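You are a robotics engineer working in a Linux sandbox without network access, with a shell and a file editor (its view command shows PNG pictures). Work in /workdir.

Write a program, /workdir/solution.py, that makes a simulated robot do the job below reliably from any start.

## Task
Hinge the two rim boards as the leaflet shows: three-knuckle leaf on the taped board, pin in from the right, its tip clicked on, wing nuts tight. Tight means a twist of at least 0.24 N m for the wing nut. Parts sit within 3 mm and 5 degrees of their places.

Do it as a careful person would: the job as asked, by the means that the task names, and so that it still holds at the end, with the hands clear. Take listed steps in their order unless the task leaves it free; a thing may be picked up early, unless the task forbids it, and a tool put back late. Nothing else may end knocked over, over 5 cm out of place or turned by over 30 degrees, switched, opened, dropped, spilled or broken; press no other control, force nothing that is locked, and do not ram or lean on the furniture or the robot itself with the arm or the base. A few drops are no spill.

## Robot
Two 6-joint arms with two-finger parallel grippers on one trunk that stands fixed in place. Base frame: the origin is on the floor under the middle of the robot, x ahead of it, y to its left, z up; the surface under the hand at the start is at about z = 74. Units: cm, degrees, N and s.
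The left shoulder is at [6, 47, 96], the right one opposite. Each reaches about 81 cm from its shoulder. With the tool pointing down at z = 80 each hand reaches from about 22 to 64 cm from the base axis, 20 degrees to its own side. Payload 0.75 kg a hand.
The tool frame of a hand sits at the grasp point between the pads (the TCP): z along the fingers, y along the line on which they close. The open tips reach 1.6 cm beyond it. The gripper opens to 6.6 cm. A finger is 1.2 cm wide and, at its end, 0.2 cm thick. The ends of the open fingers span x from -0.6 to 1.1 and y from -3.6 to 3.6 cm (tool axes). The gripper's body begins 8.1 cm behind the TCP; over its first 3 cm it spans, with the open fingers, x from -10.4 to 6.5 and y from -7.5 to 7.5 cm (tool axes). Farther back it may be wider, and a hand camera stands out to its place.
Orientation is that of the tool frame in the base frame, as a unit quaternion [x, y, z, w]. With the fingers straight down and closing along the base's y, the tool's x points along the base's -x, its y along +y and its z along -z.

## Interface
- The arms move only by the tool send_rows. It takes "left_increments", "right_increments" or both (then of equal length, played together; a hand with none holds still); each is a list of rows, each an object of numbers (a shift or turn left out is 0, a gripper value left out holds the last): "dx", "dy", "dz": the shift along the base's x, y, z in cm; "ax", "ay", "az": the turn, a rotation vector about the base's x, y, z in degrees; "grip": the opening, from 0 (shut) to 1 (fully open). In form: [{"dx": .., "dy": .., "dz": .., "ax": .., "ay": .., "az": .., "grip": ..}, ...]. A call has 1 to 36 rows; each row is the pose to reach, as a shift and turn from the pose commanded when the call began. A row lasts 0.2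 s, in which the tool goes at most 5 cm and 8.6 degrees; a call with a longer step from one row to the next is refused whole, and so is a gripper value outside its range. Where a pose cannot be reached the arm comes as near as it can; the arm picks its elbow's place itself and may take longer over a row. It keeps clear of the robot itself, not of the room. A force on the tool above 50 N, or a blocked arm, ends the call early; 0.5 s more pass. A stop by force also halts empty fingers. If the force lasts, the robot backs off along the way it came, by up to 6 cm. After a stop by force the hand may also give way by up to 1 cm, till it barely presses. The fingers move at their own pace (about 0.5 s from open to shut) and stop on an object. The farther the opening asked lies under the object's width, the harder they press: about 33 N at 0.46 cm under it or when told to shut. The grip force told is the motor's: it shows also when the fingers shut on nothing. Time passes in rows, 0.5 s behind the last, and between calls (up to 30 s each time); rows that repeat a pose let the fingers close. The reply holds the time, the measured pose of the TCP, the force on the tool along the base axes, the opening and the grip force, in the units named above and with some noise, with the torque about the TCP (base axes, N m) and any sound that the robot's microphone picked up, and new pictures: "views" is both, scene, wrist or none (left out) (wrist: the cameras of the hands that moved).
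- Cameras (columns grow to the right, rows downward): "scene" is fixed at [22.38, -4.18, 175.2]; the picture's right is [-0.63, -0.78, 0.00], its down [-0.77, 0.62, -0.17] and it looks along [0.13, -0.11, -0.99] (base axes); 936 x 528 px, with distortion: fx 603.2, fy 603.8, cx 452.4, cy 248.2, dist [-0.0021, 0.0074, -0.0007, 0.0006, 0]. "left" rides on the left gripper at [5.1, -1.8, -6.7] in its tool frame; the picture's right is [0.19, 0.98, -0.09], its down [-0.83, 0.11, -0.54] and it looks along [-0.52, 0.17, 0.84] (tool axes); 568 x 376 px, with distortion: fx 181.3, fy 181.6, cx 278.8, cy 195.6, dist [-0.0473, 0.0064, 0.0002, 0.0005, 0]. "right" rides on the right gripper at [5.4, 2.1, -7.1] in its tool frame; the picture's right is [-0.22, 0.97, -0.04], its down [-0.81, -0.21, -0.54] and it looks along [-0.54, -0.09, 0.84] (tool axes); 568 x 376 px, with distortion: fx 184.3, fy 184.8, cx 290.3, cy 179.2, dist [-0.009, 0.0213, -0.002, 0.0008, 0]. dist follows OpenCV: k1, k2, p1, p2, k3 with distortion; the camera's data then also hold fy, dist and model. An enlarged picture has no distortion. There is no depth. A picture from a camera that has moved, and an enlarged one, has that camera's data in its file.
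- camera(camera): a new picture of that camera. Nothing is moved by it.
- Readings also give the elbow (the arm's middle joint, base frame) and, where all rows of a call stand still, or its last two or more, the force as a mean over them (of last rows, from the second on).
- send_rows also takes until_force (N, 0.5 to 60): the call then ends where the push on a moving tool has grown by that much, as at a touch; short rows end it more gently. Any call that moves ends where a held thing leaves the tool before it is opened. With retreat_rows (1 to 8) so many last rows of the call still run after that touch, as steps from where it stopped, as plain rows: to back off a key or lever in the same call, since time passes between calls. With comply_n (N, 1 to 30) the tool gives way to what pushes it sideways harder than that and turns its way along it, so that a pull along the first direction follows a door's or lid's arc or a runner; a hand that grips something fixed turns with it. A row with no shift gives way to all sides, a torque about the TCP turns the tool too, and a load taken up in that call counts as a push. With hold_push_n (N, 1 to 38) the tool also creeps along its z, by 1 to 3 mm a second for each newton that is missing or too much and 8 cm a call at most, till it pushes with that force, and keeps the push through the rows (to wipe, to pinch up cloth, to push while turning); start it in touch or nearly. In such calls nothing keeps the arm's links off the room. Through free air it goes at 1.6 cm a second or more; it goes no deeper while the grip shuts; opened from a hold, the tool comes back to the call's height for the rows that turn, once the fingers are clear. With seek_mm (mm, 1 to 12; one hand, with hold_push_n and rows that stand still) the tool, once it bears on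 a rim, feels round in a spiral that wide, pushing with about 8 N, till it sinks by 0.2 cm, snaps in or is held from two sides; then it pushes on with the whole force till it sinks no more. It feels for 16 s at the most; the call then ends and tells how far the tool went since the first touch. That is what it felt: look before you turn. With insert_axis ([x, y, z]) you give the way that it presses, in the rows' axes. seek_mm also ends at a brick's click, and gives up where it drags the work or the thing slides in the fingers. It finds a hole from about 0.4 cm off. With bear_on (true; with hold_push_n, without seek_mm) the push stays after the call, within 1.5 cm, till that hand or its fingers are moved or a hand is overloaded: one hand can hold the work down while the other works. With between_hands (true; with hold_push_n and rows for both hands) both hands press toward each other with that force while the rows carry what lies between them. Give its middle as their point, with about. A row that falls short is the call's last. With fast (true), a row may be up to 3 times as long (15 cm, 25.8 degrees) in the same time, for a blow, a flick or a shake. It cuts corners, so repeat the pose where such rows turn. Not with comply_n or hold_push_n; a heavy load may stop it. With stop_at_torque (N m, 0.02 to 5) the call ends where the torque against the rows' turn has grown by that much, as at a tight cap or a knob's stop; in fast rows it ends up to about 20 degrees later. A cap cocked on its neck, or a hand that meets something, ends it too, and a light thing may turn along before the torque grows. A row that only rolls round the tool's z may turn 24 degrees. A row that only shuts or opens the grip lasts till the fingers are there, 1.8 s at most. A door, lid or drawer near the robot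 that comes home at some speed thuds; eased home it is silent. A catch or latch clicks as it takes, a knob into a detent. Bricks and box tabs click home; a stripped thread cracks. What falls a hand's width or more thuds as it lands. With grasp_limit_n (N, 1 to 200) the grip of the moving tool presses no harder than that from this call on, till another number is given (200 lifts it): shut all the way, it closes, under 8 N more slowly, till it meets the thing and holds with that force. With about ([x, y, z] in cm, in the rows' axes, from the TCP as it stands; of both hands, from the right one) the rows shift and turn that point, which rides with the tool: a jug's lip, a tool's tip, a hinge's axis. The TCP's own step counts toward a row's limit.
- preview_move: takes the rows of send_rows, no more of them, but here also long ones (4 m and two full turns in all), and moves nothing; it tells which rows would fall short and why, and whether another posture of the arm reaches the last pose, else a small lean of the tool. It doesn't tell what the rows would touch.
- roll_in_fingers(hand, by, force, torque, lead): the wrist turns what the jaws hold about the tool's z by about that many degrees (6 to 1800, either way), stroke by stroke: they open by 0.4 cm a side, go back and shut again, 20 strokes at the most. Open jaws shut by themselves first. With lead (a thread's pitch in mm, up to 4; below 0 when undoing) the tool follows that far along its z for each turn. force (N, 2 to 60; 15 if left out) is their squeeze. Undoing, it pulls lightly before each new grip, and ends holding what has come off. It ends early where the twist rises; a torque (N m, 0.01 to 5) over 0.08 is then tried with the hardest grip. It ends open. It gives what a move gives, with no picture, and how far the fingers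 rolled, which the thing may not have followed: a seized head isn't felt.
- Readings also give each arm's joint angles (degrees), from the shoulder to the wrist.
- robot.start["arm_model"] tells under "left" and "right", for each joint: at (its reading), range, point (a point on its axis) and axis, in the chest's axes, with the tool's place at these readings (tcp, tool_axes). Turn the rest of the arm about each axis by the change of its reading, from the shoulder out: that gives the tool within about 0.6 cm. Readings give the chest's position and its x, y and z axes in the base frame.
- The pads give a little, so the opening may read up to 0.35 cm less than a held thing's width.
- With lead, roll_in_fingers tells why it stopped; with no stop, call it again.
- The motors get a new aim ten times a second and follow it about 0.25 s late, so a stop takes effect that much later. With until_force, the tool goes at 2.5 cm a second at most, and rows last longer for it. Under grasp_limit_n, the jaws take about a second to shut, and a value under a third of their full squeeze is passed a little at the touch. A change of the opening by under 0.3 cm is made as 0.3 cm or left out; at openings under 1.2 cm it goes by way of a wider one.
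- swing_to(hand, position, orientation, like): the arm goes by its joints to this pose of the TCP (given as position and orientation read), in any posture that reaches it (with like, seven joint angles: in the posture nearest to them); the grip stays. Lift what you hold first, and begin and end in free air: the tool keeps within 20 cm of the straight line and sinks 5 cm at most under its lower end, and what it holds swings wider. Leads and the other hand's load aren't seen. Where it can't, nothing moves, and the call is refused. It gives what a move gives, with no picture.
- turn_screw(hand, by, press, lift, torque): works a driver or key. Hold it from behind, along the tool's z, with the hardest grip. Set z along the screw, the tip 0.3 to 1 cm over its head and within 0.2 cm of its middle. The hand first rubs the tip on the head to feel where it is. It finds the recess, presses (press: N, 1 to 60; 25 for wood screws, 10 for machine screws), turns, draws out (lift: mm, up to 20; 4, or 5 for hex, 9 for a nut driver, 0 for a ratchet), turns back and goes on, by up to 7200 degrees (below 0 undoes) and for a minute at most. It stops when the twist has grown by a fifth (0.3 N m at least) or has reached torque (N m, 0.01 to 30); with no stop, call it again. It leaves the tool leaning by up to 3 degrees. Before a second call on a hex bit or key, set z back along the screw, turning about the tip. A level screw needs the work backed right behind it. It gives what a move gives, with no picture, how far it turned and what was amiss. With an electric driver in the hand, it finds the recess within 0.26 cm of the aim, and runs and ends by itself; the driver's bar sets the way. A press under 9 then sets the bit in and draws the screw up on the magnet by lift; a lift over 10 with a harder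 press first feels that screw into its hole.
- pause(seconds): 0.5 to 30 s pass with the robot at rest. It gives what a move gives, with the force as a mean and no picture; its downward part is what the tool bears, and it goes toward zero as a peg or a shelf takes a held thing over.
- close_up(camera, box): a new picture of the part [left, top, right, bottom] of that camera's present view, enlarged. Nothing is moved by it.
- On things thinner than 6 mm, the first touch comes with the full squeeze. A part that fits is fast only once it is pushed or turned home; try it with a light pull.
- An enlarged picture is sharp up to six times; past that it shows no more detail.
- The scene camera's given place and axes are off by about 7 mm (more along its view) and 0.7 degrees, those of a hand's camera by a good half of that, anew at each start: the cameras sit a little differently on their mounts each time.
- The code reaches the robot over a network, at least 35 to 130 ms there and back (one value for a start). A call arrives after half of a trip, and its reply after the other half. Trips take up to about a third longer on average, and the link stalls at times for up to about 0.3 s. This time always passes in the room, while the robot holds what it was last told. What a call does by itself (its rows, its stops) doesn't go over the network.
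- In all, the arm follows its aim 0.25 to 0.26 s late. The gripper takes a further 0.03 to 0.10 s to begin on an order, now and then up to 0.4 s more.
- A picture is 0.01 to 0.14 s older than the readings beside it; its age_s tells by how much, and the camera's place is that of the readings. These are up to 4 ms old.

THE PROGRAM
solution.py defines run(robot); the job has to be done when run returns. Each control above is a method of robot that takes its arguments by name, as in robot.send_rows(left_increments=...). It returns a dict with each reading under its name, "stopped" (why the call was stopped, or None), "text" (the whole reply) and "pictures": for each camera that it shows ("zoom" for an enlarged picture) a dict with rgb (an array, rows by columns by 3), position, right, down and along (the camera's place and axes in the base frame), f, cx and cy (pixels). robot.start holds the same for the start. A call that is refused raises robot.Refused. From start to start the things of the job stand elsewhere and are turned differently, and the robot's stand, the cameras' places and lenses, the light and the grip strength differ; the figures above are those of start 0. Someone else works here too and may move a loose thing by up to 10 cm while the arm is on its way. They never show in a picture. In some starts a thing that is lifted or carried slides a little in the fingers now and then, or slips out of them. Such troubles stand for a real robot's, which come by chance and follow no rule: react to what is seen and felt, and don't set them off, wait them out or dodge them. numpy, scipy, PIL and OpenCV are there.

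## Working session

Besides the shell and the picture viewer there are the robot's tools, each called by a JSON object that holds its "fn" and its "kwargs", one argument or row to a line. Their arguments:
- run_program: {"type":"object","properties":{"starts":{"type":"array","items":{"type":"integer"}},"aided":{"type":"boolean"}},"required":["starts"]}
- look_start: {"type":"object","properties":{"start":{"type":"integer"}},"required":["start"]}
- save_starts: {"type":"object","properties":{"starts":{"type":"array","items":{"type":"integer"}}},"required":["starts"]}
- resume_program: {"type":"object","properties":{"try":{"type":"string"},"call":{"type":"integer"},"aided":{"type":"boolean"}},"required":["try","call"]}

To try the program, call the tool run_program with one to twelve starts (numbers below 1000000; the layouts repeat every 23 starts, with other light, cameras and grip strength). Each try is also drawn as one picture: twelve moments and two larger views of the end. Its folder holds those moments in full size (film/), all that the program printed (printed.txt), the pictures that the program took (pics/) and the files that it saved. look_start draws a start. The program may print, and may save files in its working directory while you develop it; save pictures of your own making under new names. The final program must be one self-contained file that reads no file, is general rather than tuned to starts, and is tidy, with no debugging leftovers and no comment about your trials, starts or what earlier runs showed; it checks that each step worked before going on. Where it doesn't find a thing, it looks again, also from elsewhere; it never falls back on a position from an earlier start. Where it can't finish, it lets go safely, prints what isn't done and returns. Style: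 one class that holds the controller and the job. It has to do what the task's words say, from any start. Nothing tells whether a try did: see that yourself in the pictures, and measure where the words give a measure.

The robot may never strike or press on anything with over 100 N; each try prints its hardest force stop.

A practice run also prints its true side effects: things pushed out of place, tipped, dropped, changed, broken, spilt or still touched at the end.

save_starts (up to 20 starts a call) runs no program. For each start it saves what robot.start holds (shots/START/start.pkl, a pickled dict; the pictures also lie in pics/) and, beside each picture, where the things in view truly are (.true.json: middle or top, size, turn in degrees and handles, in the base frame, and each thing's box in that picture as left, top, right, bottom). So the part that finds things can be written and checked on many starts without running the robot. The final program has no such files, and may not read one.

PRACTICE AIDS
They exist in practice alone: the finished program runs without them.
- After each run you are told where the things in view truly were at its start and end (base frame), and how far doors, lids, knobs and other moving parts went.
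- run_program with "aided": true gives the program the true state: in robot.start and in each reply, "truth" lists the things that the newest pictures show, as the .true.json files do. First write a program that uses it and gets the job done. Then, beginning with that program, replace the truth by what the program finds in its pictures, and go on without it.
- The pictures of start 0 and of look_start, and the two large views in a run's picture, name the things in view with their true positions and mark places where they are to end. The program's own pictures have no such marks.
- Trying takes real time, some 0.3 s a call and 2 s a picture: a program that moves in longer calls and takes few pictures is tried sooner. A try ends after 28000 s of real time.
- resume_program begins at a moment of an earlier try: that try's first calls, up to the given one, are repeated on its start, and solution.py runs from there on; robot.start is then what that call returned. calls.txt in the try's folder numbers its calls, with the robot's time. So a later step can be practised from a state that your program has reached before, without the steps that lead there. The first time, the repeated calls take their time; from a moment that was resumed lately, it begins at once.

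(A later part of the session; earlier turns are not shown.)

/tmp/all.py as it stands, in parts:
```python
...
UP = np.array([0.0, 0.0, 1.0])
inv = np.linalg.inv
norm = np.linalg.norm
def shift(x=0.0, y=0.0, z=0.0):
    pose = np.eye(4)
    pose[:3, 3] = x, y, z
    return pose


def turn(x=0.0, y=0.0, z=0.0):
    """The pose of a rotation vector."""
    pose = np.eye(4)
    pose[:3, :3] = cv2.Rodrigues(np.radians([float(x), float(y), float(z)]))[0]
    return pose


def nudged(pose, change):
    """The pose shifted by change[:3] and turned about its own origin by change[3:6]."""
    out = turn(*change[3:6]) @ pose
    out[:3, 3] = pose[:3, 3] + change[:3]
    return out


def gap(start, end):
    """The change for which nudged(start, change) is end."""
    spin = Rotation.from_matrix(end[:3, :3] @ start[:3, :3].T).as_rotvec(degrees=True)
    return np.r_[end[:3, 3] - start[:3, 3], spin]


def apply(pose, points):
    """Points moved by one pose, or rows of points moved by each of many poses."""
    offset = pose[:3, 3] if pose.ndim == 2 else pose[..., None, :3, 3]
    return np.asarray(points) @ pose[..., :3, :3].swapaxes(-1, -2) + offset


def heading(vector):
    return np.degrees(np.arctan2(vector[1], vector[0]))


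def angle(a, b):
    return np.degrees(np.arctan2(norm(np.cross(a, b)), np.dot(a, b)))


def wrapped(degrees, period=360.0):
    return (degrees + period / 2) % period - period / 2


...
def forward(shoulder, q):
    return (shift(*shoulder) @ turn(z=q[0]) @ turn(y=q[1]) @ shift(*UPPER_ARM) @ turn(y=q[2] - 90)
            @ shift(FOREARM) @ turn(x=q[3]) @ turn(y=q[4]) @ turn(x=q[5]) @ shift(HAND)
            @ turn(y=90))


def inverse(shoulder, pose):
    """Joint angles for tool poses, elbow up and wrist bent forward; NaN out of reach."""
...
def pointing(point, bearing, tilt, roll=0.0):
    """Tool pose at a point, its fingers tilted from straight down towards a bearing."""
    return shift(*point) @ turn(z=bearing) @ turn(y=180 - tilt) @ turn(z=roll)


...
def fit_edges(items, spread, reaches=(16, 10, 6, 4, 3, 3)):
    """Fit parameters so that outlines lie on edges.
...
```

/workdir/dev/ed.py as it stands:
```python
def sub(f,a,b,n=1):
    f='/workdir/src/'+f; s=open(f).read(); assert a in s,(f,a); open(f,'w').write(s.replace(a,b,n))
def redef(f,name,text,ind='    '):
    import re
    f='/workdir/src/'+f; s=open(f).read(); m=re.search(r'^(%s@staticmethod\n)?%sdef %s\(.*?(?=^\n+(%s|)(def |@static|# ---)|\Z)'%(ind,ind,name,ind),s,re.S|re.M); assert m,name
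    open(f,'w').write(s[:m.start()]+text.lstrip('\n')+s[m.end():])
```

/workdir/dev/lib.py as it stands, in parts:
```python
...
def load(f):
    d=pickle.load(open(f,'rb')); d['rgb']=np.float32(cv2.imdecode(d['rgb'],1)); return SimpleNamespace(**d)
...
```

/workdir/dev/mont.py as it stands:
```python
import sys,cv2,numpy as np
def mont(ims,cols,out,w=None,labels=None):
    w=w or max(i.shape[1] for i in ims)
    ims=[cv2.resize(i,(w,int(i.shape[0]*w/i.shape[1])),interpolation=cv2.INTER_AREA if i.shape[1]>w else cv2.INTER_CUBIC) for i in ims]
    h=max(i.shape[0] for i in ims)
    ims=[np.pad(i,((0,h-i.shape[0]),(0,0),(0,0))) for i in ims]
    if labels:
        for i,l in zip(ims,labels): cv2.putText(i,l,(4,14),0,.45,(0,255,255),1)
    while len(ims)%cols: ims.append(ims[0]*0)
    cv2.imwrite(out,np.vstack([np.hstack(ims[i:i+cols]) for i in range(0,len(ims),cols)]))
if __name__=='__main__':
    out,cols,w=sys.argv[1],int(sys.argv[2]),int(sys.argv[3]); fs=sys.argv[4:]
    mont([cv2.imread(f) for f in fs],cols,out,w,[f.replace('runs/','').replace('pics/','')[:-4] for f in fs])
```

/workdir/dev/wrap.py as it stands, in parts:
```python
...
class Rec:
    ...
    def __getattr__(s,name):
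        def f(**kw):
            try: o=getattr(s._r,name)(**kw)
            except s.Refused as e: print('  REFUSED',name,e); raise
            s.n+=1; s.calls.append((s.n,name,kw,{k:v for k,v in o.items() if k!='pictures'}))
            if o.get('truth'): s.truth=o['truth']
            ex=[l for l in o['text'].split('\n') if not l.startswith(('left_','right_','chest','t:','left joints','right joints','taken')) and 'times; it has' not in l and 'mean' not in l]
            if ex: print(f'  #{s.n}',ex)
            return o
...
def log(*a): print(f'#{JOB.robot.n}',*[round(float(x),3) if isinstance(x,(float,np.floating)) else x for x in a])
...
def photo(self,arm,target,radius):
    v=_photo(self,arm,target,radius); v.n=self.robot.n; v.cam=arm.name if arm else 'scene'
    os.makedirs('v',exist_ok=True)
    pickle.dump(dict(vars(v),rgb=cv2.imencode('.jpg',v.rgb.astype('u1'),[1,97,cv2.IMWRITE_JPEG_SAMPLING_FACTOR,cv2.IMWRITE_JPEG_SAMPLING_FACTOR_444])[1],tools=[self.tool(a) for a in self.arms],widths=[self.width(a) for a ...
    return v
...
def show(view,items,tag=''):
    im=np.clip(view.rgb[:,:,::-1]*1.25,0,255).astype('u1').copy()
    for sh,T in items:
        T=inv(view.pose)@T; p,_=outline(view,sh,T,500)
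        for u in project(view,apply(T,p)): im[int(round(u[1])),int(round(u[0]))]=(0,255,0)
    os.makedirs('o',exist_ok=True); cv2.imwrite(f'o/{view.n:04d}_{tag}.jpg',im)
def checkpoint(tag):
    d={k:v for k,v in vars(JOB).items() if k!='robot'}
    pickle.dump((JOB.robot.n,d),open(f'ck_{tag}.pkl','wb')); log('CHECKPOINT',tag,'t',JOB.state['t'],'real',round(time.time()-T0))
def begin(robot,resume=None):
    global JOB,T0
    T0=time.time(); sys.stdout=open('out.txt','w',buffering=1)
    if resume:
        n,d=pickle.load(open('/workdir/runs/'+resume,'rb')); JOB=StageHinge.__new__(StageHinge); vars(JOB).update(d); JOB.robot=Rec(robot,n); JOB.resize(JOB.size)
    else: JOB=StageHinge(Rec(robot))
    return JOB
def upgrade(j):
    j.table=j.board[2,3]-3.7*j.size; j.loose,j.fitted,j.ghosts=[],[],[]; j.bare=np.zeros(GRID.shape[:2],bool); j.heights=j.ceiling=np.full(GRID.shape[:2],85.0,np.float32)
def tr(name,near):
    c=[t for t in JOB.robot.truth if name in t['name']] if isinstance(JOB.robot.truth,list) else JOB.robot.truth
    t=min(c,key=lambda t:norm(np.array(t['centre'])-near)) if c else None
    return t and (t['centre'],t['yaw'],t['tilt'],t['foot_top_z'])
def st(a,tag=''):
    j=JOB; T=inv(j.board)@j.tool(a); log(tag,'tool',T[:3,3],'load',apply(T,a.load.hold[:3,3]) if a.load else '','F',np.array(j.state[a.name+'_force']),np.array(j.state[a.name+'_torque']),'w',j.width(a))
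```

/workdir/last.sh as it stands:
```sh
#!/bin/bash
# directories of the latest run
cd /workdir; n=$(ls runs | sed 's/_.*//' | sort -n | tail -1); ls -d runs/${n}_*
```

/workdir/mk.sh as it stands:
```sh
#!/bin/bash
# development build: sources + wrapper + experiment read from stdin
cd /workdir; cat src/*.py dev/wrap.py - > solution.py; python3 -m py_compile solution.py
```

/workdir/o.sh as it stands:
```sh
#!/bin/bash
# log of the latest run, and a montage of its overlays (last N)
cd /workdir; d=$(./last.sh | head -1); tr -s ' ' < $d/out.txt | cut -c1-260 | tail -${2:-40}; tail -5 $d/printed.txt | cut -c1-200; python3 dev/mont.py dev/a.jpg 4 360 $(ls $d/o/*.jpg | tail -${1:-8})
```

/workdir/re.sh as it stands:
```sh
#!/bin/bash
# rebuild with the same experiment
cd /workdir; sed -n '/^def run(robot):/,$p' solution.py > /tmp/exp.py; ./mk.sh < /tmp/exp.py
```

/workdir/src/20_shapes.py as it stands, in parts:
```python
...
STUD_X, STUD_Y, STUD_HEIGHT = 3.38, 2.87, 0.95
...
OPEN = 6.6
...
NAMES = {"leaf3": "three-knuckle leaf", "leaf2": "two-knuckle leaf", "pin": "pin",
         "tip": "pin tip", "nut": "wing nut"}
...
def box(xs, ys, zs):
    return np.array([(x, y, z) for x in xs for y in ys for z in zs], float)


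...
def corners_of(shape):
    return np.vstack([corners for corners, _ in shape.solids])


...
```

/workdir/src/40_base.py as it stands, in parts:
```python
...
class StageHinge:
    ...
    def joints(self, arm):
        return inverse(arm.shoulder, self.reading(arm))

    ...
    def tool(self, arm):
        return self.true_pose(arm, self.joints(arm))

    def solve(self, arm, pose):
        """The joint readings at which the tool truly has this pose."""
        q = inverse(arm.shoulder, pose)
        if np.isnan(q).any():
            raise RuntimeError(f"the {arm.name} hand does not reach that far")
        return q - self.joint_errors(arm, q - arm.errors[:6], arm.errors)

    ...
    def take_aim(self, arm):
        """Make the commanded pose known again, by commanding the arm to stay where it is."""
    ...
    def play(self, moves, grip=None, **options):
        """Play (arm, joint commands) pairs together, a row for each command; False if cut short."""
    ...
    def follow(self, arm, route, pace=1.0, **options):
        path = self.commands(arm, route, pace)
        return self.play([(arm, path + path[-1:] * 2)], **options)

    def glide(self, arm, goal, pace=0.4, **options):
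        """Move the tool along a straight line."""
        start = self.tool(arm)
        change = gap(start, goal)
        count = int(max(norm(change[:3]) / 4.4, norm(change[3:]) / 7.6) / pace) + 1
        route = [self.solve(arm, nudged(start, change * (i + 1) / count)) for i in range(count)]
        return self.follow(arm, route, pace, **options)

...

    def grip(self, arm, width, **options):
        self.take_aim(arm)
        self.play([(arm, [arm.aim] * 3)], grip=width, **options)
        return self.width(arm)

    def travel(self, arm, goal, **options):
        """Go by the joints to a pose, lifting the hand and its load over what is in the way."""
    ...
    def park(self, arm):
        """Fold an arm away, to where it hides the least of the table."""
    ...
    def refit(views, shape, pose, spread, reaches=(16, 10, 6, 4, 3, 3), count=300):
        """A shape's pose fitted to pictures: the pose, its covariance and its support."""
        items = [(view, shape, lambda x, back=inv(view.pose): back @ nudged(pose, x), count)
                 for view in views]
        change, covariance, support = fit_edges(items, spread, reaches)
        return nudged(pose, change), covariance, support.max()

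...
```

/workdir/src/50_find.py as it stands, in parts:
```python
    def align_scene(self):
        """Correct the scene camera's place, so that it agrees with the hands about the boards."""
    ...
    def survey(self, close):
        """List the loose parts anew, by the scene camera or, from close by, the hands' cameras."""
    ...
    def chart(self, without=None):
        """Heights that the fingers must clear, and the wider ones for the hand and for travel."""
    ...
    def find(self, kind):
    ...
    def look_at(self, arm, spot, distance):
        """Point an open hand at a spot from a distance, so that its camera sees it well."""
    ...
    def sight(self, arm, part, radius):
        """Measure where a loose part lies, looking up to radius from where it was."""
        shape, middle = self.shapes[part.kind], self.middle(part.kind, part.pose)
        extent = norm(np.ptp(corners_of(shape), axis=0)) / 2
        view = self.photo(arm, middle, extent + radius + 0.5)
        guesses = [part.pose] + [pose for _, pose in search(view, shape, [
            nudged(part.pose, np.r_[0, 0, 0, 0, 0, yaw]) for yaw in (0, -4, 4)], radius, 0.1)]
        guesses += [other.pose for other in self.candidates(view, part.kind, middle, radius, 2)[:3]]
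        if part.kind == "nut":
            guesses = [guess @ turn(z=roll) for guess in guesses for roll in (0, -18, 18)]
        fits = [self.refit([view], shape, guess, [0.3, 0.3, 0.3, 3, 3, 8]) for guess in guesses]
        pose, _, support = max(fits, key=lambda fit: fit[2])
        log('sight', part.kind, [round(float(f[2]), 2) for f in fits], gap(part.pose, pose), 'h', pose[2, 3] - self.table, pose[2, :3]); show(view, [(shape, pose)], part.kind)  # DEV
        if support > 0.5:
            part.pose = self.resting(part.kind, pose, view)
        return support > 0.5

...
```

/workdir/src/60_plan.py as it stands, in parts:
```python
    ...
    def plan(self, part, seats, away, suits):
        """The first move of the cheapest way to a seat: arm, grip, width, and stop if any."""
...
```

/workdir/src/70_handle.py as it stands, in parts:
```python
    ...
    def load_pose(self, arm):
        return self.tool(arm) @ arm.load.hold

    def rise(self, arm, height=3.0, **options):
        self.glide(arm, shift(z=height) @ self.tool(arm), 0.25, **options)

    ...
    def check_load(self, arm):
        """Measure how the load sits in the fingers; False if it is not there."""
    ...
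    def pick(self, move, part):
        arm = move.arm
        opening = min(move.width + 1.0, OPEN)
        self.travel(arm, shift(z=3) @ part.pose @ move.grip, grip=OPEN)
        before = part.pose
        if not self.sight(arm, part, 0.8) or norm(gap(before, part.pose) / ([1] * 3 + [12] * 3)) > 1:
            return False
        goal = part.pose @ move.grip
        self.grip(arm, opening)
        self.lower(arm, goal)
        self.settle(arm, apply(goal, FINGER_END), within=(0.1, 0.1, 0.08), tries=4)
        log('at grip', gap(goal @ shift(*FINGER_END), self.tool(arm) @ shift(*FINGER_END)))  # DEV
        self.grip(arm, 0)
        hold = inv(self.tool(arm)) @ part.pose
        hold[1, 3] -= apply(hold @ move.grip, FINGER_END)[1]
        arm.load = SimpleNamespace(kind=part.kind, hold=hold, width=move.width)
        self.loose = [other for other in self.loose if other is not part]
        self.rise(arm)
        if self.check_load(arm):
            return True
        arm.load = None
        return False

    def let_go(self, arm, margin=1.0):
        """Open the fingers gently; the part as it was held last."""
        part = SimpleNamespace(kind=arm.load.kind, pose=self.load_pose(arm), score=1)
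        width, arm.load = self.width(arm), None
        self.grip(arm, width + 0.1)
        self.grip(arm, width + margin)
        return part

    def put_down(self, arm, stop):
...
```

{"fn": "resume_program", "kwargs": {
  "try": "022_start0",
  "call": 123,
  "aided": true
}}

```text
start 0: the program ran to its end; ended at 271 s after 19 calls; force stops 0; side effects: the hand isn't clear of hg nut; picture: runs/024_start0/film.png
truly, at the start (base frame, cm): three-knuckle stage hinge leaf middle [39.2, 6.2, 76.5], turned 98.0 degrees; two-knuckle stage hinge leaf middle [49.8, 1.9, 76.5], turned 103.0 degrees; ball-head pin middle [32.1, -16.1, 75.4], turned -29.0 degrees; pin tip middle [38.1, -4.3, 74.7], turned 93.0 degrees; wing nut middle [38.1, -30.6, 74.6], turned 141.0 degrees; wing nut middle [27.6, -30.3, 74.6], turned 11.0 degrees; wing nut middle [46.8, -37.0, 74.6], turned -66.0 degrees; wing nut middle [51.3, -44.2, 74.6], turned -33.0 degrees; pin rest middle [32.0, -16.3, 74.9], turned -119.0 degrees; leaf rest middle [45.0, 3.4, 74.9], turned -110.0 degrees; cross screwdriver middle [47.0, 15.8, 75.4], turned -44.0 degrees; cross-head screw middle [54.7, 22.8, 75.9], turned -79.0 degrees; wedge middle [44.0, 30.8, 74.8], turned -55.0 degrees; cross-head screw middle [58.0, 23.4, 75.9], turned -79.0 degrees; screw block middle [59.7, 23.7, 74.9], turned -79.0 degrees
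truly, at the end (base frame, cm): three-knuckle stage hinge leaf middle [39.2, 6.2, 76.5], turned 98.0 degrees; two-knuckle stage hinge leaf middle [49.8, 1.9, 76.5], turned 103.0 degrees; ball-head pin middle [32.1, -16.1, 75.4], turned -29.0 degrees; pin tip middle [38.1, -4.3, 74.7], turned 93.0 degrees; wing nut middle [43.3, -18.2, 79.4], turned -163.0 degrees; wing nut middle [27.6, -30.3, 74.6], turned 11.0 degrees; wing nut middle [46.8, -37.0, 74.6], turned -66.0 degrees; wing nut middle [51.3, -44.2, 74.6], turned -33.0 degrees; pin rest middle [32.0, -16.3, 74.9], turned -119.0 degrees; leaf rest middle [45.0, 3.4, 74.9], turned -110.0 degrees; leaflet middle [71.3, -15.5, 86.7], turned -93.0 degrees; eye hook middle [45.6, 45.9, 76.1], turned -51.0 degrees; cross screwdriver middle [47.0, 15.8, 75.4], turned -44.0 degrees; wedge middle [44.0, 30.8, 74.8], turned -55.0 degrees; cross-head screw middle [54.7, 22.8, 75.9], turned -79.0 degrees; hanger block middle [63.4, 51.5, 78.2], turned 167.0 degrees
```

```bash
cd /workdir && ./o.sh
```

```text
#123 s 0.992 [-3.35 -2.85 0.94] [ 42.78 28.46 94.55 -2.42 58.45 -65.56]
#125 hi board [ 0.06 0.07 0.02 -0.01 0.01 0.02] 0.291 ([43.2, -18.3, 81.0], -163.0, 1, [80.1, 81.9])
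#125 hi tool [-3.42 -2.92 4.94] load [-3.41 -2.96 2.43] F [-10.1 -8.3 1.3] [ 0.1 -0.21 0.03] w 3.09
#134 over board [ 0.05 0.05 0. -0.01 0.01 0.08] 0.301 ([43.2, -18.2, 79.9], -163.0, 1, [79.0, 80.8])
#134 over tool [-3.39 -2.84 3.85] load [-3.36 -2.88 1.34] F [ 4.7 2. -0.2] [-0.05 0.14 -0.01] w 3.09
#136 on board [ 0.06 0.07 0.01 -0.03 0.01 0.07] 0.294 ([43.3, -18.2, 79.4], -164.0, 0, [78.5, 80.3])
#136 on tool [-3.34 -2.74 3.4 ] load [-3.3 -2.76 0.89] F [-3.3 -2.9 4.8] [-0.03 0. 0.02] w 3.09
#138 press board [ 0.07 0.06 0.01 -0.02 0.01 0.07] 0.279 ([43.3, -18.2, 79.4], -163.0, 0, [78.5, 80.3])
#138 press tool [-3.32 -2.73 3.39] load [-3.28 -2.75 0.88] F [-7.6 -6.5 14.8] [-0.33 0.42 0.01] w 3.09
#138 CHECKPOINT on t 267.9 real 11
#140 open board [0.05 0.03 0.07 0.04 0.01 0.04] 0.275 ([43.3, -18.2, 79.4], -163.0, 0, [78.5, 80.3])
#140 open tool [-3.36 -2.81 2.58] load [-3.34 -2.84 0.07] F [-4.8 -3.6 2.8] [-0.18 0.11 0.03] w 4.5
#142 up board [ 0.06 0.05 0.01 -0.01 0.01 0.03] 0.275 ([43.3, -18.2, 79.4], -163.0, 0, [78.5, 80.3])
#142 up tool [-3.36 -2.77 4.61] load [-3.33 -2.8 2.09] F [-1.9 -1.7 -5.3] [ 0.14 -0.13 -0.02] w 4.5
```

View /workdir/dev/a.jpg

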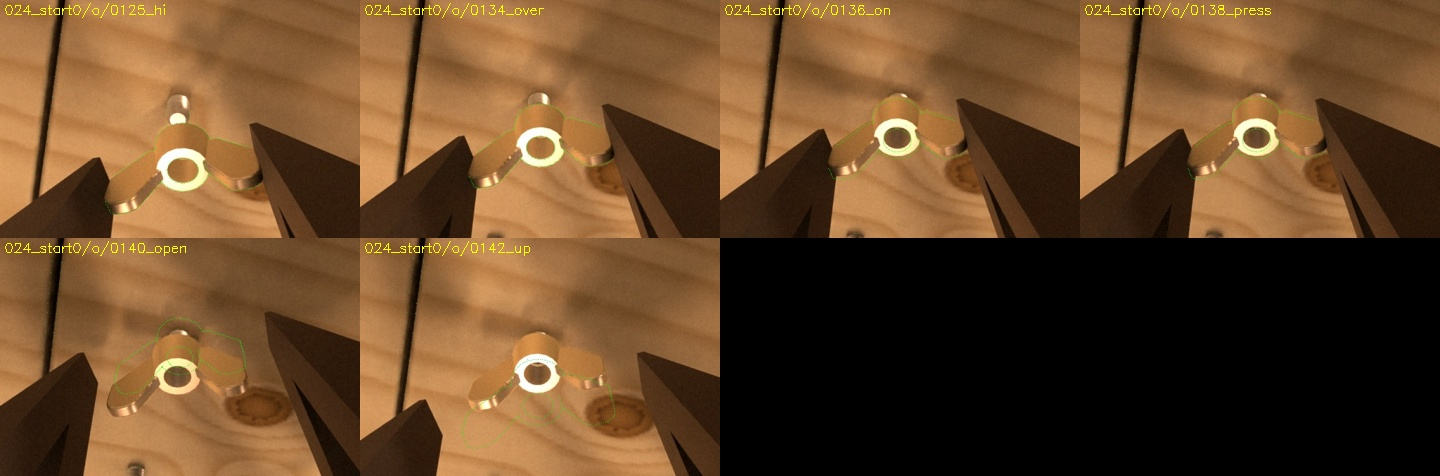

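```bash
cd /workdir && ./mk.sh <<'E'
def run(robot):
    j=begin(robot,'024_start0/ck_on.pkl'); a=j.right; s=j.size
    top=apply(j.board,np.array([-STUD_X,-STUD_Y,STUD_HEIGHT])*s)
    N=[j.load_pose(a)]
    def look(tag,g=None):
        v=j.photo(a,top+.8*UP,2.4); g=j.load_pose(a) if g is None else g
        P,cov,sup=max([j.refit([v],j.shapes['nut'],shift(*top[:2],N[0][2,3]+dz)@turn(z=heading(g[:,0])+y),[.2,.2,.2,3,3,5]) for dz in (0,-.2) for y in (0,-15,15)],key=lambda f:f[2]); N[0]=P
        log(tag,'nut',(inv(j.board)@P)[:3,3],'yaw',heading(P[:,0]),'tilt',angle(P[:3,2],UP),sup,tr('nut',top))
        show(v,[(j.shapes['nut'],P)],tag); st(a,tag)
    hold=a.load.hold; seat=j.load_pose(a)
    j.glide(a,shift(z=-.25)@seat@inv(hold),.1)
    for k in range(1,5):
        j.follow(a,[j.solve(a,shift(z=-.3)@seat@turn(z=-y)@inv(hold)) for y in np.arange(45*k-40,45*k+1,5)],.8); look(f'r{45*k}')
    T=j.tool(a)
    j.glide(a,shift(z=.6)@T,.1); look('pull')
    j.glide(a,T,.1); checkpoint('turned')
    for k in range(4):
        j.state=j.robot.roll_in_fingers(hand='right',by=360,lead=1.0,torque=.35); a.aim=None; look('rif')
E
```

```text
(no output)
```

{"fn": "resume_program", "kwargs": {
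  "try": "024_start0",
  "call": 138,
  "aided": true
}}

```text
start 0: the program ran to its end; ended at 464 s after 20 calls; force stops 0; side effects: hg nut is still touched; picture: runs/025_start0/film.png
truly, at the start (base frame, cm): three-knuckle stage hinge leaf middle [39.2, 6.2, 76.5], turned 98.0 degrees; two-knuckle stage hinge leaf middle [49.8, 1.9, 76.5], turned 103.0 degrees; ball-head pin middle [32.1, -16.1, 75.4], turned -29.0 degrees; pin tip middle [38.1, -4.3, 74.7], turned 93.0 degrees; wing nut middle [38.1, -30.6, 74.6], turned 141.0 degrees; wing nut middle [27.6, -30.3, 74.6], turned 11.0 degrees; wing nut middle [46.8, -37.0, 74.6], turned -66.0 degrees; wing nut middle [51.3, -44.2, 74.6], turned -33.0 degrees; pin rest middle [32.0, -16.3, 74.9], turned -119.0 degrees; leaf rest middle [45.0, 3.4, 74.9], turned -110.0 degrees; cross screwdriver middle [47.0, 15.8, 75.4], turned -44.0 degrees; cross-head screw middle [54.7, 22.8, 75.9], turned -79.0 degrees; wedge middle [44.0, 30.8, 74.8], turned -55.0 degrees; cross-head screw middle [58.0, 23.4, 75.9], turned -79.0 degrees; screw block middle [59.7, 23.7, 74.9], turned -79.0 degrees
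truly, at the end (base frame, cm): three-knuckle stage hinge leaf middle [39.2, 6.2, 76.5], turned 98.0 degrees; two-knuckle stage hinge leaf middle [49.8, 1.9, 76.5], turned 103.0 degrees; ball-head pin middle [32.1, -16.1, 75.4], turned -29.0 degrees; pin tip middle [38.1, -4.3, 74.7], turned 93.0 degrees; wing nut middle [43.3, -18.2, 79.2], turned -43.0 degrees; wing nut middle [27.6, -30.3, 74.6], turned 11.0 degrees; wing nut middle [46.8, -37.0, 74.6], turned -66.0 degrees; wing nut middle [51.3, -44.2, 74.6], turned -33.0 degrees; pin rest middle [32.0, -16.3, 74.9], turned -119.0 degrees; leaf rest middle [45.0, 3.4, 74.9], turned -110.0 degrees; leaflet middle [71.3, -15.5, 86.7], turned -93.0 degrees; eye hook middle [45.6, 45.9, 76.1], turned -51.0 degrees; cross screwdriver middle [47.0, 15.8, 75.4], turned -44.0 degrees; wedge middle [44.0, 30.8, 74.8], turned -55.0 degrees; cross-head screw middle [54.7, 22.8, 75.9], turned -79.0 degrees; hanger block middle [63.4, 51.5, 78.2], turned 167.0 degrees
```

```bash
cd /workdir && ./o.sh
```

```text
#141 r45 nut [-3.25 -2.76 0.74] yaw 61.911 tilt 0.868 0.74 ([43.3, -18.2, 79.4], 152.0, 0, [78.5, 80.3])
#141 r45 tool [-3.26 -2.7 3.36] load [-3.25 -2.73 0.85] F [-3.1 -1.7 13.8] [0.05 0.01 0.05] w 3.09
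#143 r90 nut [-3.3 -2.77 0.77] yaw 18.405 tilt 0.589 0.668 ([43.3, -18.2, 79.4], 107.0, 0, [78.5, 80.2])
#143 r90 tool [-3.22 -2.73 3.34] load [-3.24 -2.74 0.82] F [-11. -10.3 5.5] [ 0. -0.1 0.09] w 3.09
#145 r135 nut [-3.3 -2.77 0.78] yaw -27.238 tilt 0.814 0.729 ([43.3, -18.2, 79.3], 62.0, 0, [78.5, 80.2])
#145 r135 tool [-3.21 -2.8 3.33] load [-3.23 -2.78 0.82] F [-6.5 -4.9 4.6] [-0.29 0.03 0.04] w 3.09
#147 r180 nut [-3.29 -2.77 0.76] yaw -72.324 tilt 1.018 0.71 ([43.3, -18.2, 79.3], 17.0, 0, [78.4, 80.2])
#147 r180 tool [-3.23 -2.85 3.31] load [-3.25 -2.8 0.8 ] F [-12.9 -10.1 6.9] [ 0.06 -0.29 0.12] w 3.09
#149 pull nut [-3.33 -2.79 0.79] yaw -72.228 tilt 0.558 0.724 ([43.3, -18.2, 79.3], 17.0, 0, [78.4, 80.2])
#149 pull tool [-3.27 -2.89 3.33] load [-3.3 -2.85 0.81] F [ -5.1 -3.1 -26.9] [ 0.07 -0.24 0.03] w 3.09
#150 CHECKPOINT turned t 285.0 real 14
 #151 ['fingers rolled: 41.0', 'strokes: 2', 'stopped: the grip shut on nothing']
#152 rif nut [-3.29 -2.8 0.76] yaw 29.398 tilt 0.706 0.517 ([43.3, -18.2, 79.3], 8.0, 0, [78.4, 80.2])
#152 rif tool [-2.74 -2.33 2.22] load [-2.79 -2.33 -0.29] F [-0.9 0.5 0.7] [ 0. 0.17 -0.06] w 1.05
 #153 ['stopped: the force on the tool changed by as much as was asked; the commanded pose is now the measured one', 'fingers rolled: 140.0', 'strokes: 2']
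#154 rif nut [-3.29 -2.82 0.73] yaw -155.429 tilt 0.659 0.365 ([43.3, -18.2, 79.3], -131.0, 0, [78.4, 80.2])
#154 rif tool [-3. -2.85 1.69] load [-3. -2.77 -0.82] F [0.9 0.9 5.1] [-0.12 -0.21 -0.17] w 6.57
 #155 ['fingers rolled: 155.0', 'strokes: 4', 'stopped: the arm has no room for the strokes']
#156 rif nut [-3.27 -2.8 0.69] yaw -134.246 tilt 0.614 0.764 ([43.3, -18.2, 79.3], 134.0, 0, [78.4, 80.2])
#156 rif tool [-3.28 -2.77 1.62] load [-3.28 -2.65 -0.89] F [-0.9 0.3 0. ] [-0.16 0.09 0.03] w 2.79
 #157 ['fingers rolled: 145.0', 'strokes: 2', 'stopped: the grip shut on nothing']
#158 rif nut [-3.28 -2.77 0.67] yaw -86.374 tilt 0.562 0.654 ([43.3, -18.2, 79.2], -43.0, 0, [78.3, 80.1])
#158 rif tool [-3.79 -2.21 1.64] load [-3.85 -2.08 -0.86] F [-2.3 -0.2 0.5] [-0.16 0.06 0.07] w 1.17
```

```bash
cd /workdir && ./mk.sh <<'E'
def run(robot):
    j=begin(robot,'024_start0/ck_on.pkl'); a=j.right; s=j.size
    hold=a.load.hold; seat=j.load_pose(a); top=seat[:3,3]
    def spin(y0,y1,dz=-.2): j.follow(a,[j.solve(a,shift(z=dz)@seat@turn(z=-y)@inv(hold)) for y in np.arange(y0,y1+1,5)],.8)
    y=0
    for d in (0,10,20,40,80):
        spin(y,y+d); y+=d; st(a,f'turn{d}'); T=j.tool(a)
        j.glide(a,shift(z=.3)@T,.1); st(a,'pull')
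        if j.tool(a)[2,3]-T[2,3]<.1: break
    j.glide(a,T,.1); N=j.let_go(a).pose; j.rise(a,2)
    q=j.solve(a,pointing(top+2.1*UP,heading(N[:,1]),0)); r0=wrapped(q[5]+70,180)-70
    def Q(z,r):
        q=j.solve(a,pointing(top+z*UP,0,0)); q[5]=r; return q
    def tq(): return np.array(j.state['right_torque'])@j.tool(a)[:3,2]
    for k in range(22):
        z=2.1-.05*k
        j.follow(a,[Q(z+1.8,r0)],2.9,grip=1.8,fast=True); j.follow(a,[Q(z+h,r0) for h in (1.2,.6,0)],.2); p0=j.tool(a)[:3,3]-top-z*UP
        if k<15: ok=j.play([(a,[a.aim+np.eye(6)[5]*r for r in np.r_[np.arange(20,221,20),222,222]])],stop_at_torque=.2)
        else:
            if k==15: checkpoint('low')
            ok=j.play([(a,[a.aim+np.eye(6)[5]*r for r in np.r_[np.arange(3,223,3),222,222]])],stop_at_torque=.1)
        log(k,p0,j.tool(a)[:3,3]-top-z*UP,'tq',tq(),j.joints(a)[5]-r0)
        if not ok: break
        j.play([(a,[a.aim-np.eye(6)[5]*r for r in (20,40)])]); j.follow(a,[Q(z+h,r0+182) for h in (.6,1.2,1.8)],.2)
        if k%4==0: j.photo(a,top,3); log(tr('nut',top))
    checkpoint('seated'); j.take_aim(a)
    for k in range(30):
        j.play([(a,[a.aim+np.eye(6)[5]*2]*4)]); j.photo(a,top,3); log('roll',j.joints(a)[5]-r0,'lag',(a.aim-j.joints(a))[5],'tq',tq(),tr('nut',top)[1:])
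        if tq()>1.6: break
E
```

```text
(no output)
```

{"fn": "resume_program", "kwargs": {
  "try": "024_start0",
  "call": 138,
  "aided": true
}}

```text
start 0: the program crashed; ended at 446 s after 121 calls; force stops 1, the hardest at 50 N; side effects: hg nut is still touched; picture: runs/026_start0/film.png
truly, at the start (base frame, cm): three-knuckle stage hinge leaf middle [39.2, 6.2, 76.5], turned 98.0 degrees; two-knuckle stage hinge leaf middle [49.8, 1.9, 76.5], turned 103.0 degrees; ball-head pin middle [32.1, -16.1, 75.4], turned -29.0 degrees; pin tip middle [38.1, -4.3, 74.7], turned 93.0 degrees; wing nut middle [38.1, -30.6, 74.6], turned 141.0 degrees; wing nut middle [27.6, -30.3, 74.6], turned 11.0 degrees; wing nut middle [46.8, -37.0, 74.6], turned -66.0 degrees; wing nut middle [51.3, -44.2, 74.6], turned -33.0 degrees; pin rest middle [32.0, -16.3, 74.9], turned -119.0 degrees; leaf rest middle [45.0, 3.4, 74.9], turned -110.0 degrees; cross screwdriver middle [47.0, 15.8, 75.4], turned -44.0 degrees; cross-head screw middle [54.7, 22.8, 75.9], turned -79.0 degrees; wedge middle [44.0, 30.8, 74.8], turned -55.0 degrees; cross-head screw middle [58.0, 23.4, 75.9], turned -79.0 degrees; screw block middle [59.7, 23.7, 74.9], turned -79.0 degrees
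truly, at the end (base frame, cm): three-knuckle stage hinge leaf middle [39.2, 6.2, 76.5], turned 98.0 degrees; two-knuckle stage hinge leaf middle [49.8, 1.9, 76.5], turned 103.0 degrees; ball-head pin middle [32.1, -16.1, 75.4], turned -29.0 degrees; pin tip middle [38.1, -4.3, 74.7], turned 93.0 degrees; wing nut middle [43.3, -18.2, 78.8], turned -41.0 degrees; wing nut middle [27.6, -30.3, 74.6], turned 11.0 degrees; wing nut middle [46.8, -37.0, 74.6], turned -66.0 degrees; wing nut middle [51.3, -44.2, 74.6], turned -33.0 degrees; pin rest middle [32.0, -16.3, 74.9], turned -119.0 degrees; leaf rest middle [45.0, 3.4, 74.9], turned -110.0 degrees; leaflet middle [71.3, -15.5, 86.7], turned -93.0 degrees; eye hook middle [45.6, 45.9, 76.1], turned -51.0 degrees; cross screwdriver middle [47.0, 15.8, 75.4], turned -44.0 degrees; wedge middle [44.0, 30.8, 74.8], turned -55.0 degrees; hanger block middle [63.4, 51.5, 78.2], turned 167.0 degrees; cross-head screw middle [54.7, 22.8, 75.9], turned -79.0 degrees
Traceback (most recent call last):
  File "solution.py", line 1307, in run
    j.play([(a,[a.aim+np.eye(6)[5]*2]*4)]); j.photo(a,top,3); log('roll',j.joints(a)[5]-r0,'lag',(a.aim-j.joints(a))[5],'tq',tq(),tr('nut',top)[1:])
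                                                                                                  ~~~~~^~~~~~~~~~~~
TypeError: unsupported operand type(s) for -: 'NoneType' and 'float'
```

```bash
cd /workdir && ./o.sh 1 80 2>/dev/null
```

```text
 #185 ['stops so far: 1, the hardest at 50 N']
 #186 ['stops so far: 1, the hardest at 50 N']
 #187 ['stops so far: 1, the hardest at 50 N']
 #188 ['stops so far: 1, the hardest at 50 N']
 #189 ['stops so far: 1, the hardest at 50 N']
#189 7 [ 0.07 0.02 -0.08] [ 0.07 -0.19 -0.16] tq -0.03 221.549
 #190 ['stops so far: 1, the hardest at 50 N']
 #191 ['stops so far: 1, the hardest at 50 N']
 #192 ['stops so far: 1, the hardest at 50 N']
 #193 ['stops so far: 1, the hardest at 50 N']
 #194 ['stops so far: 1, the hardest at 50 N']
#194 8 [0.13 0.13 0.27] [ 0.11 -0.2 -0.13] tq -0.02 221.976
 #195 ['stops so far: 1, the hardest at 50 N']
 #196 ['stops so far: 1, the hardest at 50 N']
#197 ([43.3, -18.2, 78.9], -16.0, 0, [78.0, 79.8])
 #198 ['stops so far: 1, the hardest at 50 N']
 #199 ['stops so far: 1, the hardest at 50 N']
 #200 ['stops so far: 1, the hardest at 50 N']
#200 9 [0.18 0.11 0.1 ] [ 0.1 -0.17 -0.16] tq -0.13 221.851
 #201 ['stops so far: 1, the hardest at 50 N']
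 #202 ['stops so far: 1, the hardest at 50 N']
 #203 ['stops so far: 1, the hardest at 50 N']
 #204 ['stops so far: 1, the hardest at 50 N']
 #205 ['stops so far: 1, the hardest at 50 N']
#205 10 [ 0.13 0.08 -0.01] [ 0.12 -0.18 -0.14] tq -0.14 220.921
 #206 ['stops so far: 1, the hardest at 50 N']
 #207 ['stops so far: 1, the hardest at 50 N']
 #208 ['stops so far: 1, the hardest at 50 N']
 #209 ['stops so far: 1, the hardest at 50 N']
 #210 ['stops so far: 1, the hardest at 50 N', 'stopped in row 6 (right hand): the torque grew by the amount asked; the commanded pose is now the measured one']
#210 11 [0.13 0.05 0.07] [ 0.22 -0.04 -0.09] tq -0.139 73.901
#210 CHECKPOINT seated t 409.1 real 74
 #211 ['stops so far: 1, the hardest at 50 N']
 #212 ['stops so far: 1, the hardest at 50 N']
#213 roll 74.444 lag 1.389 tq -0.281 (-41.0, 0, [77.9, 79.7])
 #214 ['stops so far: 1, the hardest at 50 N']
#215 roll 75.94 lag 1.892 tq -0.441 (-41.0, 0, [77.9, 79.7])
 #216 ['stops so far: 1, the hardest at 50 N']
#217 roll 77.217 lag 2.616 tq -0.739 (-41.0, 0, [77.9, 79.7])
 #218 ['stops so far: 1, the hardest at 50 N']
#219 roll 77.833 lag 4.0 tq -0.999 (-41.0, 0, [77.9, 79.7])
 #220 ['stops so far: 1, the hardest at 50 N']
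#221 roll 78.273 lag 5.56 tq -1.389 (-41.0, 0, [77.9, 79.7])
 #222 ['stops so far: 1, the hardest at 50 N']
#223 roll 78.641 lag 7.192 tq -1.803 (-42.0, 0, [77.9, 79.7])
 #224 ['stops so far: 1, the hardest at 50 N']
#225 roll 86.636 lag 1.197 tq -0.426 (-41.0, 0, [77.9, 79.7])
 #226 ['stops so far: 1, the hardest at 50 N']
#227 roll 88.0 lag 1.832 tq -0.486 (-41.0, 0, [77.9, 79.7])
 #228 ['stops so far: 1, the hardest at 50 N']
#229 roll 90.216 lag 1.617 tq -0.477 (-41.0, 0, [77.9, 79.7])
 #230 ['stops so far: 1, the hardest at 50 N']
#231 roll 91.786 lag 2.046 tq -0.506 (-41.0, 0, [77.9, 79.7])
 #232 ['stops so far: 1, the hardest at 50 N']
#233 roll 94.012 lag 1.821 tq -0.506 (-41.0, 0, [77.9, 79.7])
 #234 ['stops so far: 1, the hardest at 50 N']
#235 roll 96.813 lag 1.02 tq -0.201 (-41.0, 0, [77.9, 79.7])
 #236 ['stops so far: 1, the hardest at 50 N']
#237 roll 97.937 lag 1.896 tq -0.394 (-41.0, 0, [77.9, 79.7])
 #238 ['stops so far: 1, the hardest at 50 N']
#239 roll 99.973 lag 1.86 tq -0.491 (-41.0, 0, [77.9, 79.7])
 #240 ['stops so far: 1, the hardest at 50 N']
#241 roll 101.452 lag 2.381 tq -0.596 (-41.0, 0, [77.9, 79.7])
 #242 ['stops so far: 1, the hardest at 50 N']
#243 roll 103.295 lag 2.538 tq -0.555 (-41.0, 0, [77.9, 79.7])
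 #244 ['stops so far: 1, the hardest at 50 N']
#245 roll 105.769 lag 2.064 tq -0.524 (-41.0, 0, [77.9, 79.7])
 #246 ['stops so far: 1, the hardest at 50 N']
#247 roll 107.301 lag 2.532 tq -0.541 (-41.0, 0, [77.9, 79.7])
 #248 ['stops so far: 1, the hardest at 50 N']
#249 roll 109.556 lag 2.277 tq -0.551 (-41.0, 0, [77.9, 79.7])
 #250 ['stops so far: 1, the hardest at 50 N']
#251 roll 110.848 lag 2.984 tq -0.705 (-41.0, 0, [77.9, 79.7])
 #252 ['stops so far: 1, the hardest at 50 N']
#253 roll 112.727 lag 3.105 tq -0.726 (-41.0, 0, [77.9, 79.7])
 #254 ['stops so far: 1, the hardest at 50 N']
#255 roll 115.486 lag 2.346 tq -0.611 (-41.0, 0, [77.9, 79.7])
 #256 ['stops so far: 1, the hardest at 50 N']
#257 roll 117.435 lag 2.398 tq -0.639 (-41.0, 0, [77.9, 79.7])
 #258 ['stops so far: 1, the hardest at 50 N', 'stopped in row 3 (right hand): the held thing left the tool; the commanded pose is now the measured one']
  File "solution.py", line 1307, in run
    j.play([(a,[a.aim+np.eye(6)[5]*2]*4)]); j.photo(a,top,3); log('roll',j.joints(a)[5]-r0,'lag',(a.aim-j.joints(a))[5],'tq',tq(),tr('nut',top)[1:])
                                                                                                  ~~~~~^~~~~~~~~~~~
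TypeError: unsupported operand type(s) for -: 'NoneType' and 'float'
```

```bash
cd /workdir && sed -i "s/'right joints','taken')/'right joints','taken','stops so far')/" dev/wrap.py; grep -v "^  #[0-9]* \['stops so far: 1, the hardest at 50 N'\]" runs/026_start0/out.txt | head -22 | tr -s ' ' | cut -c1-220
```

```text
#139 turn0 tool [-3.33 -2.76 3.38] load [-3.3 -2.78 0.87] F [-7.5 -4.7 10.4] [-0.12 -0.1 0.05] w 3.09
#140 pull tool [-3.32 -2.67 3.75] load [-3.28 -2.68 1.24] F [ 2.9 3.3 -5.5] [ 0.08 -0.15 0.04] w 3.09
 #141 ['stops so far: 1, the hardest at 50 N', 'stopped in row 4 (right hand): the force on the tool passed its limit at 50 N (the readings are from after the stop); the commanded pose is now the measured one']
#141 turn10 tool [-3.36 -2.63 3.41] load [-3.34 -2.64 0.9 ] F [-1.1 -0.6 3. ] [ 0.18 -0.07 -0.04] w 3.06
#143 pull tool [-3.37 -2.59 3.71] load [-3.36 -2.6 1.19] F [-2.6 -2.2 -5.1] [ 0.13 -0.18 0.04] w 3.06
#144 turn20 tool [-3.29 -2.56 3.46] load [-3.26 -2.57 0.95] F [2.4 3.1 7.8] [-0.28 -0.01 0.02] w 3.0
#145 pull tool [-3.31 -2.56 3.45] load [-3.29 -2.58 0.94] F [ 5.3 4.7 -8.2] [ 0.02 -0.16 0.03] w 3.0
#152 0 [0.1 0.16 0.05] [ 0.03 -0.08 -0.17] tq -0.059 222.066
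#155 ([43.3, -18.2, 79.3], -17.0, 0, [78.4, 80.2])
#158 1 [0.1 0.13 0.13] [ 0.11 -0.15 -0.12] tq -0.07 221.588
#163 2 [0.11 0.13 0.08] [ 0.08 -0.17 -0.17] tq -0.099 221.394
#168 3 [0.16 0.06 0.07] [ 0.03 -0.2 -0.13] tq -0.03 221.496
#173 4 [0.16 0.05 0.05] [ 0.1 -0.16 -0.18] tq -0.11 221.702
#176 ([43.3, -18.2, 79.1], -15.0, 0, [78.2, 80.0])
#179 5 [0.13 0.06 0.09] [ 0.07 -0.17 -0.2 ] tq -0.02 221.318
#184 6 [0.07 0.16 0.13] [ 0.06 -0.21 -0.2 ] tq -0.02 221.641
#189 7 [ 0.07 0.02 -0.08] [ 0.07 -0.19 -0.16] tq -0.03 221.549
#194 8 [0.13 0.13 0.27] [ 0.11 -0.2 -0.13] tq -0.02 221.976
#197 ([43.3, -18.2, 78.9], -16.0, 0, [78.0, 79.8])
#200 9 [0.18 0.11 0.1 ] [ 0.1 -0.17 -0.16] tq -0.13 221.851
#205 10 [ 0.13 0.08 -0.01] [ 0.12 -0.18 -0.14] tq -0.14 220.921
 #210 ['stops so far: 1, the hardest at 50 N', 'stopped in row 6 (right hand): the torque grew by the amount asked; the commanded pose is now the measured one']
```

```bash
cd /workdir && python3 - <<'E'
import sys; sys.path.insert(0,'dev')
from ed import *
sub('40_base.py','''    def grip(self, arm, width, **options):''','''    def creep(self, arm, target, point, way, guided=0.0, step=0.15):
        """Ease a point of the tool along a line to a target; gives how far it falls short.

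        The aim is corrected sideways after every step, except over the last stretch, on
        which the parts guide each other. The way ends early where it is blocked.
        """
        self.take_aim(arm)
        least, pressed, waited = np.inf, 0.0, 0
        while True:
            miss = target - apply(self.tool(arm), point)
            short = miss @ way
            aside = (miss - short * way) * (short > guided)
            pressed = max(0.0, pressed - 2 * max(0.0, least - short))
            least = min(least, short)
            log('  creep', short, miss - short * way, pressed)  # DEV
            if short < 0.04 or pressed > 0.55:
                return short
            waited = waited + 1 if norm(aside) > 0.06 and waited < 3 else 0
            ahead = 0.03 if waited else min(step, short + 0.02)
            pressed += min(ahead, 0.15)
            pose = shift(*ahead * way + 0.6 * aside.clip(-0.25, 0.25)) @ forward(arm.shoulder, arm.aim)
            if not self.play([(arm, [inverse(arm.shoulder, pose)])]):
                return (target - apply(self.tool(arm), point)) @ way

    def grip(self, arm, width, **options):''')
sub('70_handle.py','''        opening = min(move.width + 1.0, OPEN)
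''','''        opening = min(move.width + 1.0, OPEN)
        self.park(self.other(arm))
''')
open('src/70_handle.py','a').write('''
    def fetch(self, kind, seats, away, suits=lambda arm, grip: True):
        """Get a part into a hand, held so that it can go to one of the seats; gives the arm."""
        for _ in range(14):
            part = self.find(kind)
            middle = self.middle(kind, part.pose)
            arms = sorted(self.arms, key=lambda arm: norm(middle - arm.shoulder) + 12 * arm.parked)
            if not any(self.look_at(arm, middle, 8) and self.sight(arm, part, 1.5) for arm in arms):
                self.ghosts.append((kind, middle))
                self.survey(close=False)
                continue
            move = self.plan(part, seats, away, suits)
            log('plan', kind, move.cost, move.arm.name, move.width, angle((part.pose @ move.grip)[:3, 2], -UP), None if move.stop is None else (move.stop[:3, 3], round(angle(move.stop[:3, 2], UP)), round(angle((move.stop @ move.grip)[:3, 2], -UP))))  # DEV
            if np.isinf(move.cost):
                raise RuntimeError(f"there is no way to take the {NAMES[kind]}")
            if self.pick(move, part):
                if move.stop is None:
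                    return move.arm
                self.put_down(move.arm, move.stop)
        raise RuntimeError(f"the {NAMES[kind]} could not be picked up")
''')
open('src/80_fit.py','w').write('''
    # ------------------------------------------------------------ fitting the parts

    def locate(self, arm, kind, pose, spots, spread=(0.15, 0.15, 0.1, 0.3, 0.3, 0.5)):
        """Refit the boards or a part on them to pictures round (spot, radius) pairs."""
        others = [(part.kind, part.pose) for part in self.fitted if part.pose is not pose]
        others += [(hand.load.kind, self.load_pose(hand)) for hand in self.arms if hand.load]
        items = []
        for spot, radius in spots:
            view = self.photo(arm, spot, radius)
            view.blockers += [(self.shapes[other], inv(view.pose) @ place, 0.06)
                              for other, place in others]
            count = 150 * norm(np.ptp(corners_of(self.shapes[kind]), axis=0)) / radius
            items.append((view, self.shapes[kind],
                          lambda x, back=inv(view.pose): back @ nudged(pose, x), int(count)))
        change, _, support = fit_edges(items, spread, (16, 10, 6, 4, 4, 4))
        log('locate', kind, change, support); [show(i[0], [(i[1], nudged(pose, change))], 'loc') for i in items]  # DEV
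        return nudged(pose, change), support.max()

    def offer_leaf(self, arm, place, rest):
        """Lower the held leaf over its two studs; True if both have entered their holes."""
        size = self.size
        holes = size * box([STUD_X], (-STUD_Y, STUD_Y), [0])
        board, _ = self.locate(arm, "board", self.board, [(self.board[:3, 3], 13)])
        goal = board @ place @ inv(arm.load.hold)
        point = apply(arm.load.hold, holes.mean(axis=0))
        self.glide(arm, shift(z=2.0) @ goal, 0.1)
        self.creep(arm, apply(goal, point) + rest * UP, point, -UP, STUD_HEIGHT * size - 0.15 - rest)
        return (self.check_load(arm) and apply(inv(board) @ self.load_pose(arm), holes)[:, 2].max()
                < STUD_HEIGHT * size - 0.2)
''')
E
./mk.sh <<'E'
def run(robot):
    j=begin(robot,'020_start0/ck_cal.pkl'); upgrade(j); j.align_scene(); j.survey(False); s=j.size
    for kind,place,rest in (('leaf3',turn(),.1),('leaf2',turn(z=180),.5)):
        a=j.fetch(kind,np.array([j.board@shift(z=rest+.15)@place]),3*UP); checkpoint(kind+'held')
        j.travel(a,shift(z=3.2)@j.board@place@inv(a.load.hold)); j.check_load(a)
        ok=j.offer_leaf(a,place,rest); log(ok,gap(j.board@place,j.load_pose(a)))
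        if not ok: return
        p=j.let_go(a,.6); j.rise(a); p.pose,sup=j.locate(a,kind,j.board@place,[(j.middle(kind,p.pose),6)],(.15,.15,.15,2,2,2)); j.fitted.append(p); j.chart(); checkpoint(kind)
E
cat > o.sh <<'E'
#!/bin/bash
# log of the latest run, and a montage of its overlays (last N)
cd /workdir; d=${4:-$(./last.sh | head -1)}; grep -vE "${3:-creep}" $d/out.txt | tr -s ' ' | cut -c1-220 | tail -${2:-40}; python3 dev/mont.py dev/a.jpg 4 360 $(ls $d/o/*.jpg | tail -${1:-8}) 2>/dev/null
E
sed -i "s/\[round(float(f\[2\]), 2) for f in fits\]/fits[0][2], support/" src/50_find.py; ./re.sh
```

```text
(no output)
```

{"fn": "resume_program", "kwargs": {
  "try": "020_start0",
  "call": 78,
  "aided": true
}}

```text
start 0: the program ran to its end; ended at 354 s after 123 calls; force stops 0; side effects: none; picture: runs/027_start0/film.png
truly, at the start (base frame, cm): three-knuckle stage hinge leaf middle [39.2, 6.2, 76.5], turned 98.0 degrees; two-knuckle stage hinge leaf middle [49.8, 1.9, 76.5], turned 103.0 degrees; ball-head pin middle [32.1, -16.1, 75.4], turned -29.0 degrees; pin tip middle [38.1, -4.3, 74.7], turned 93.0 degrees; wing nut middle [38.1, -30.6, 74.6], turned 141.0 degrees; wing nut middle [27.6, -30.3, 74.6], turned 11.0 degrees; wing nut middle [46.8, -37.0, 74.6], turned -66.0 degrees; wing nut middle [51.3, -44.2, 74.6], turned -33.0 degrees; pin rest middle [32.0, -16.3, 74.9], turned -119.0 degrees; leaf rest middle [45.0, 3.4, 74.9], turned -110.0 degrees; cross screwdriver middle [47.0, 15.8, 75.4], turned -44.0 degrees; cross-head screw middle [54.7, 22.8, 75.9], turned -79.0 degrees; wedge middle [44.0, 30.8, 74.8], turned -55.0 degrees; cross-head screw middle [58.0, 23.4, 75.9], turned -79.0 degrees; screw block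 middle [59.7, 23.7, 74.9], turned -79.0 degrees
truly, at the end (base frame, cm): three-knuckle stage hinge leaf middle [49.4, -16.5, 78.4], turned -103.0 degrees; two-knuckle stage hinge leaf middle [45.1, -15.6, 78.4], turned -102.0 degrees; ball-head pin middle [32.1, -16.1, 75.4], turned -29.0 degrees; pin tip middle [38.1, -4.3, 74.7], turned 93.0 degrees; wing nut middle [38.1, -30.6, 74.6], turned 141.0 degrees; wing nut middle [27.6, -30.3, 74.6], turned 11.0 degrees; wing nut middle [51.3, -44.2, 74.6], turned -33.0 degrees; pin rest middle [32.0, -16.3, 74.9], turned -119.0 degrees; leaf rest middle [45.0, 3.4, 74.9], turned -110.0 degrees; leaflet middle [71.3, -15.5, 86.7], turned -93.0 degrees; eye hook middle [45.6, 45.9, 76.1], turned -51.0 degrees; wedge middle [44.0, 30.8, 74.8], turned -55.0 degrees; cross screwdriver middle [47.0, 15.8, 75.4], turned -44.0 degrees; cross-head screw middle [54.7, 22.8, 75.9], turned -79.0 degrees; hanger block middle [63.4, 51.5, 78.2], turned 167.0 degrees; cross-head screw middle [58.0, 23.4, 75.9], turned -79.0 degrees
```

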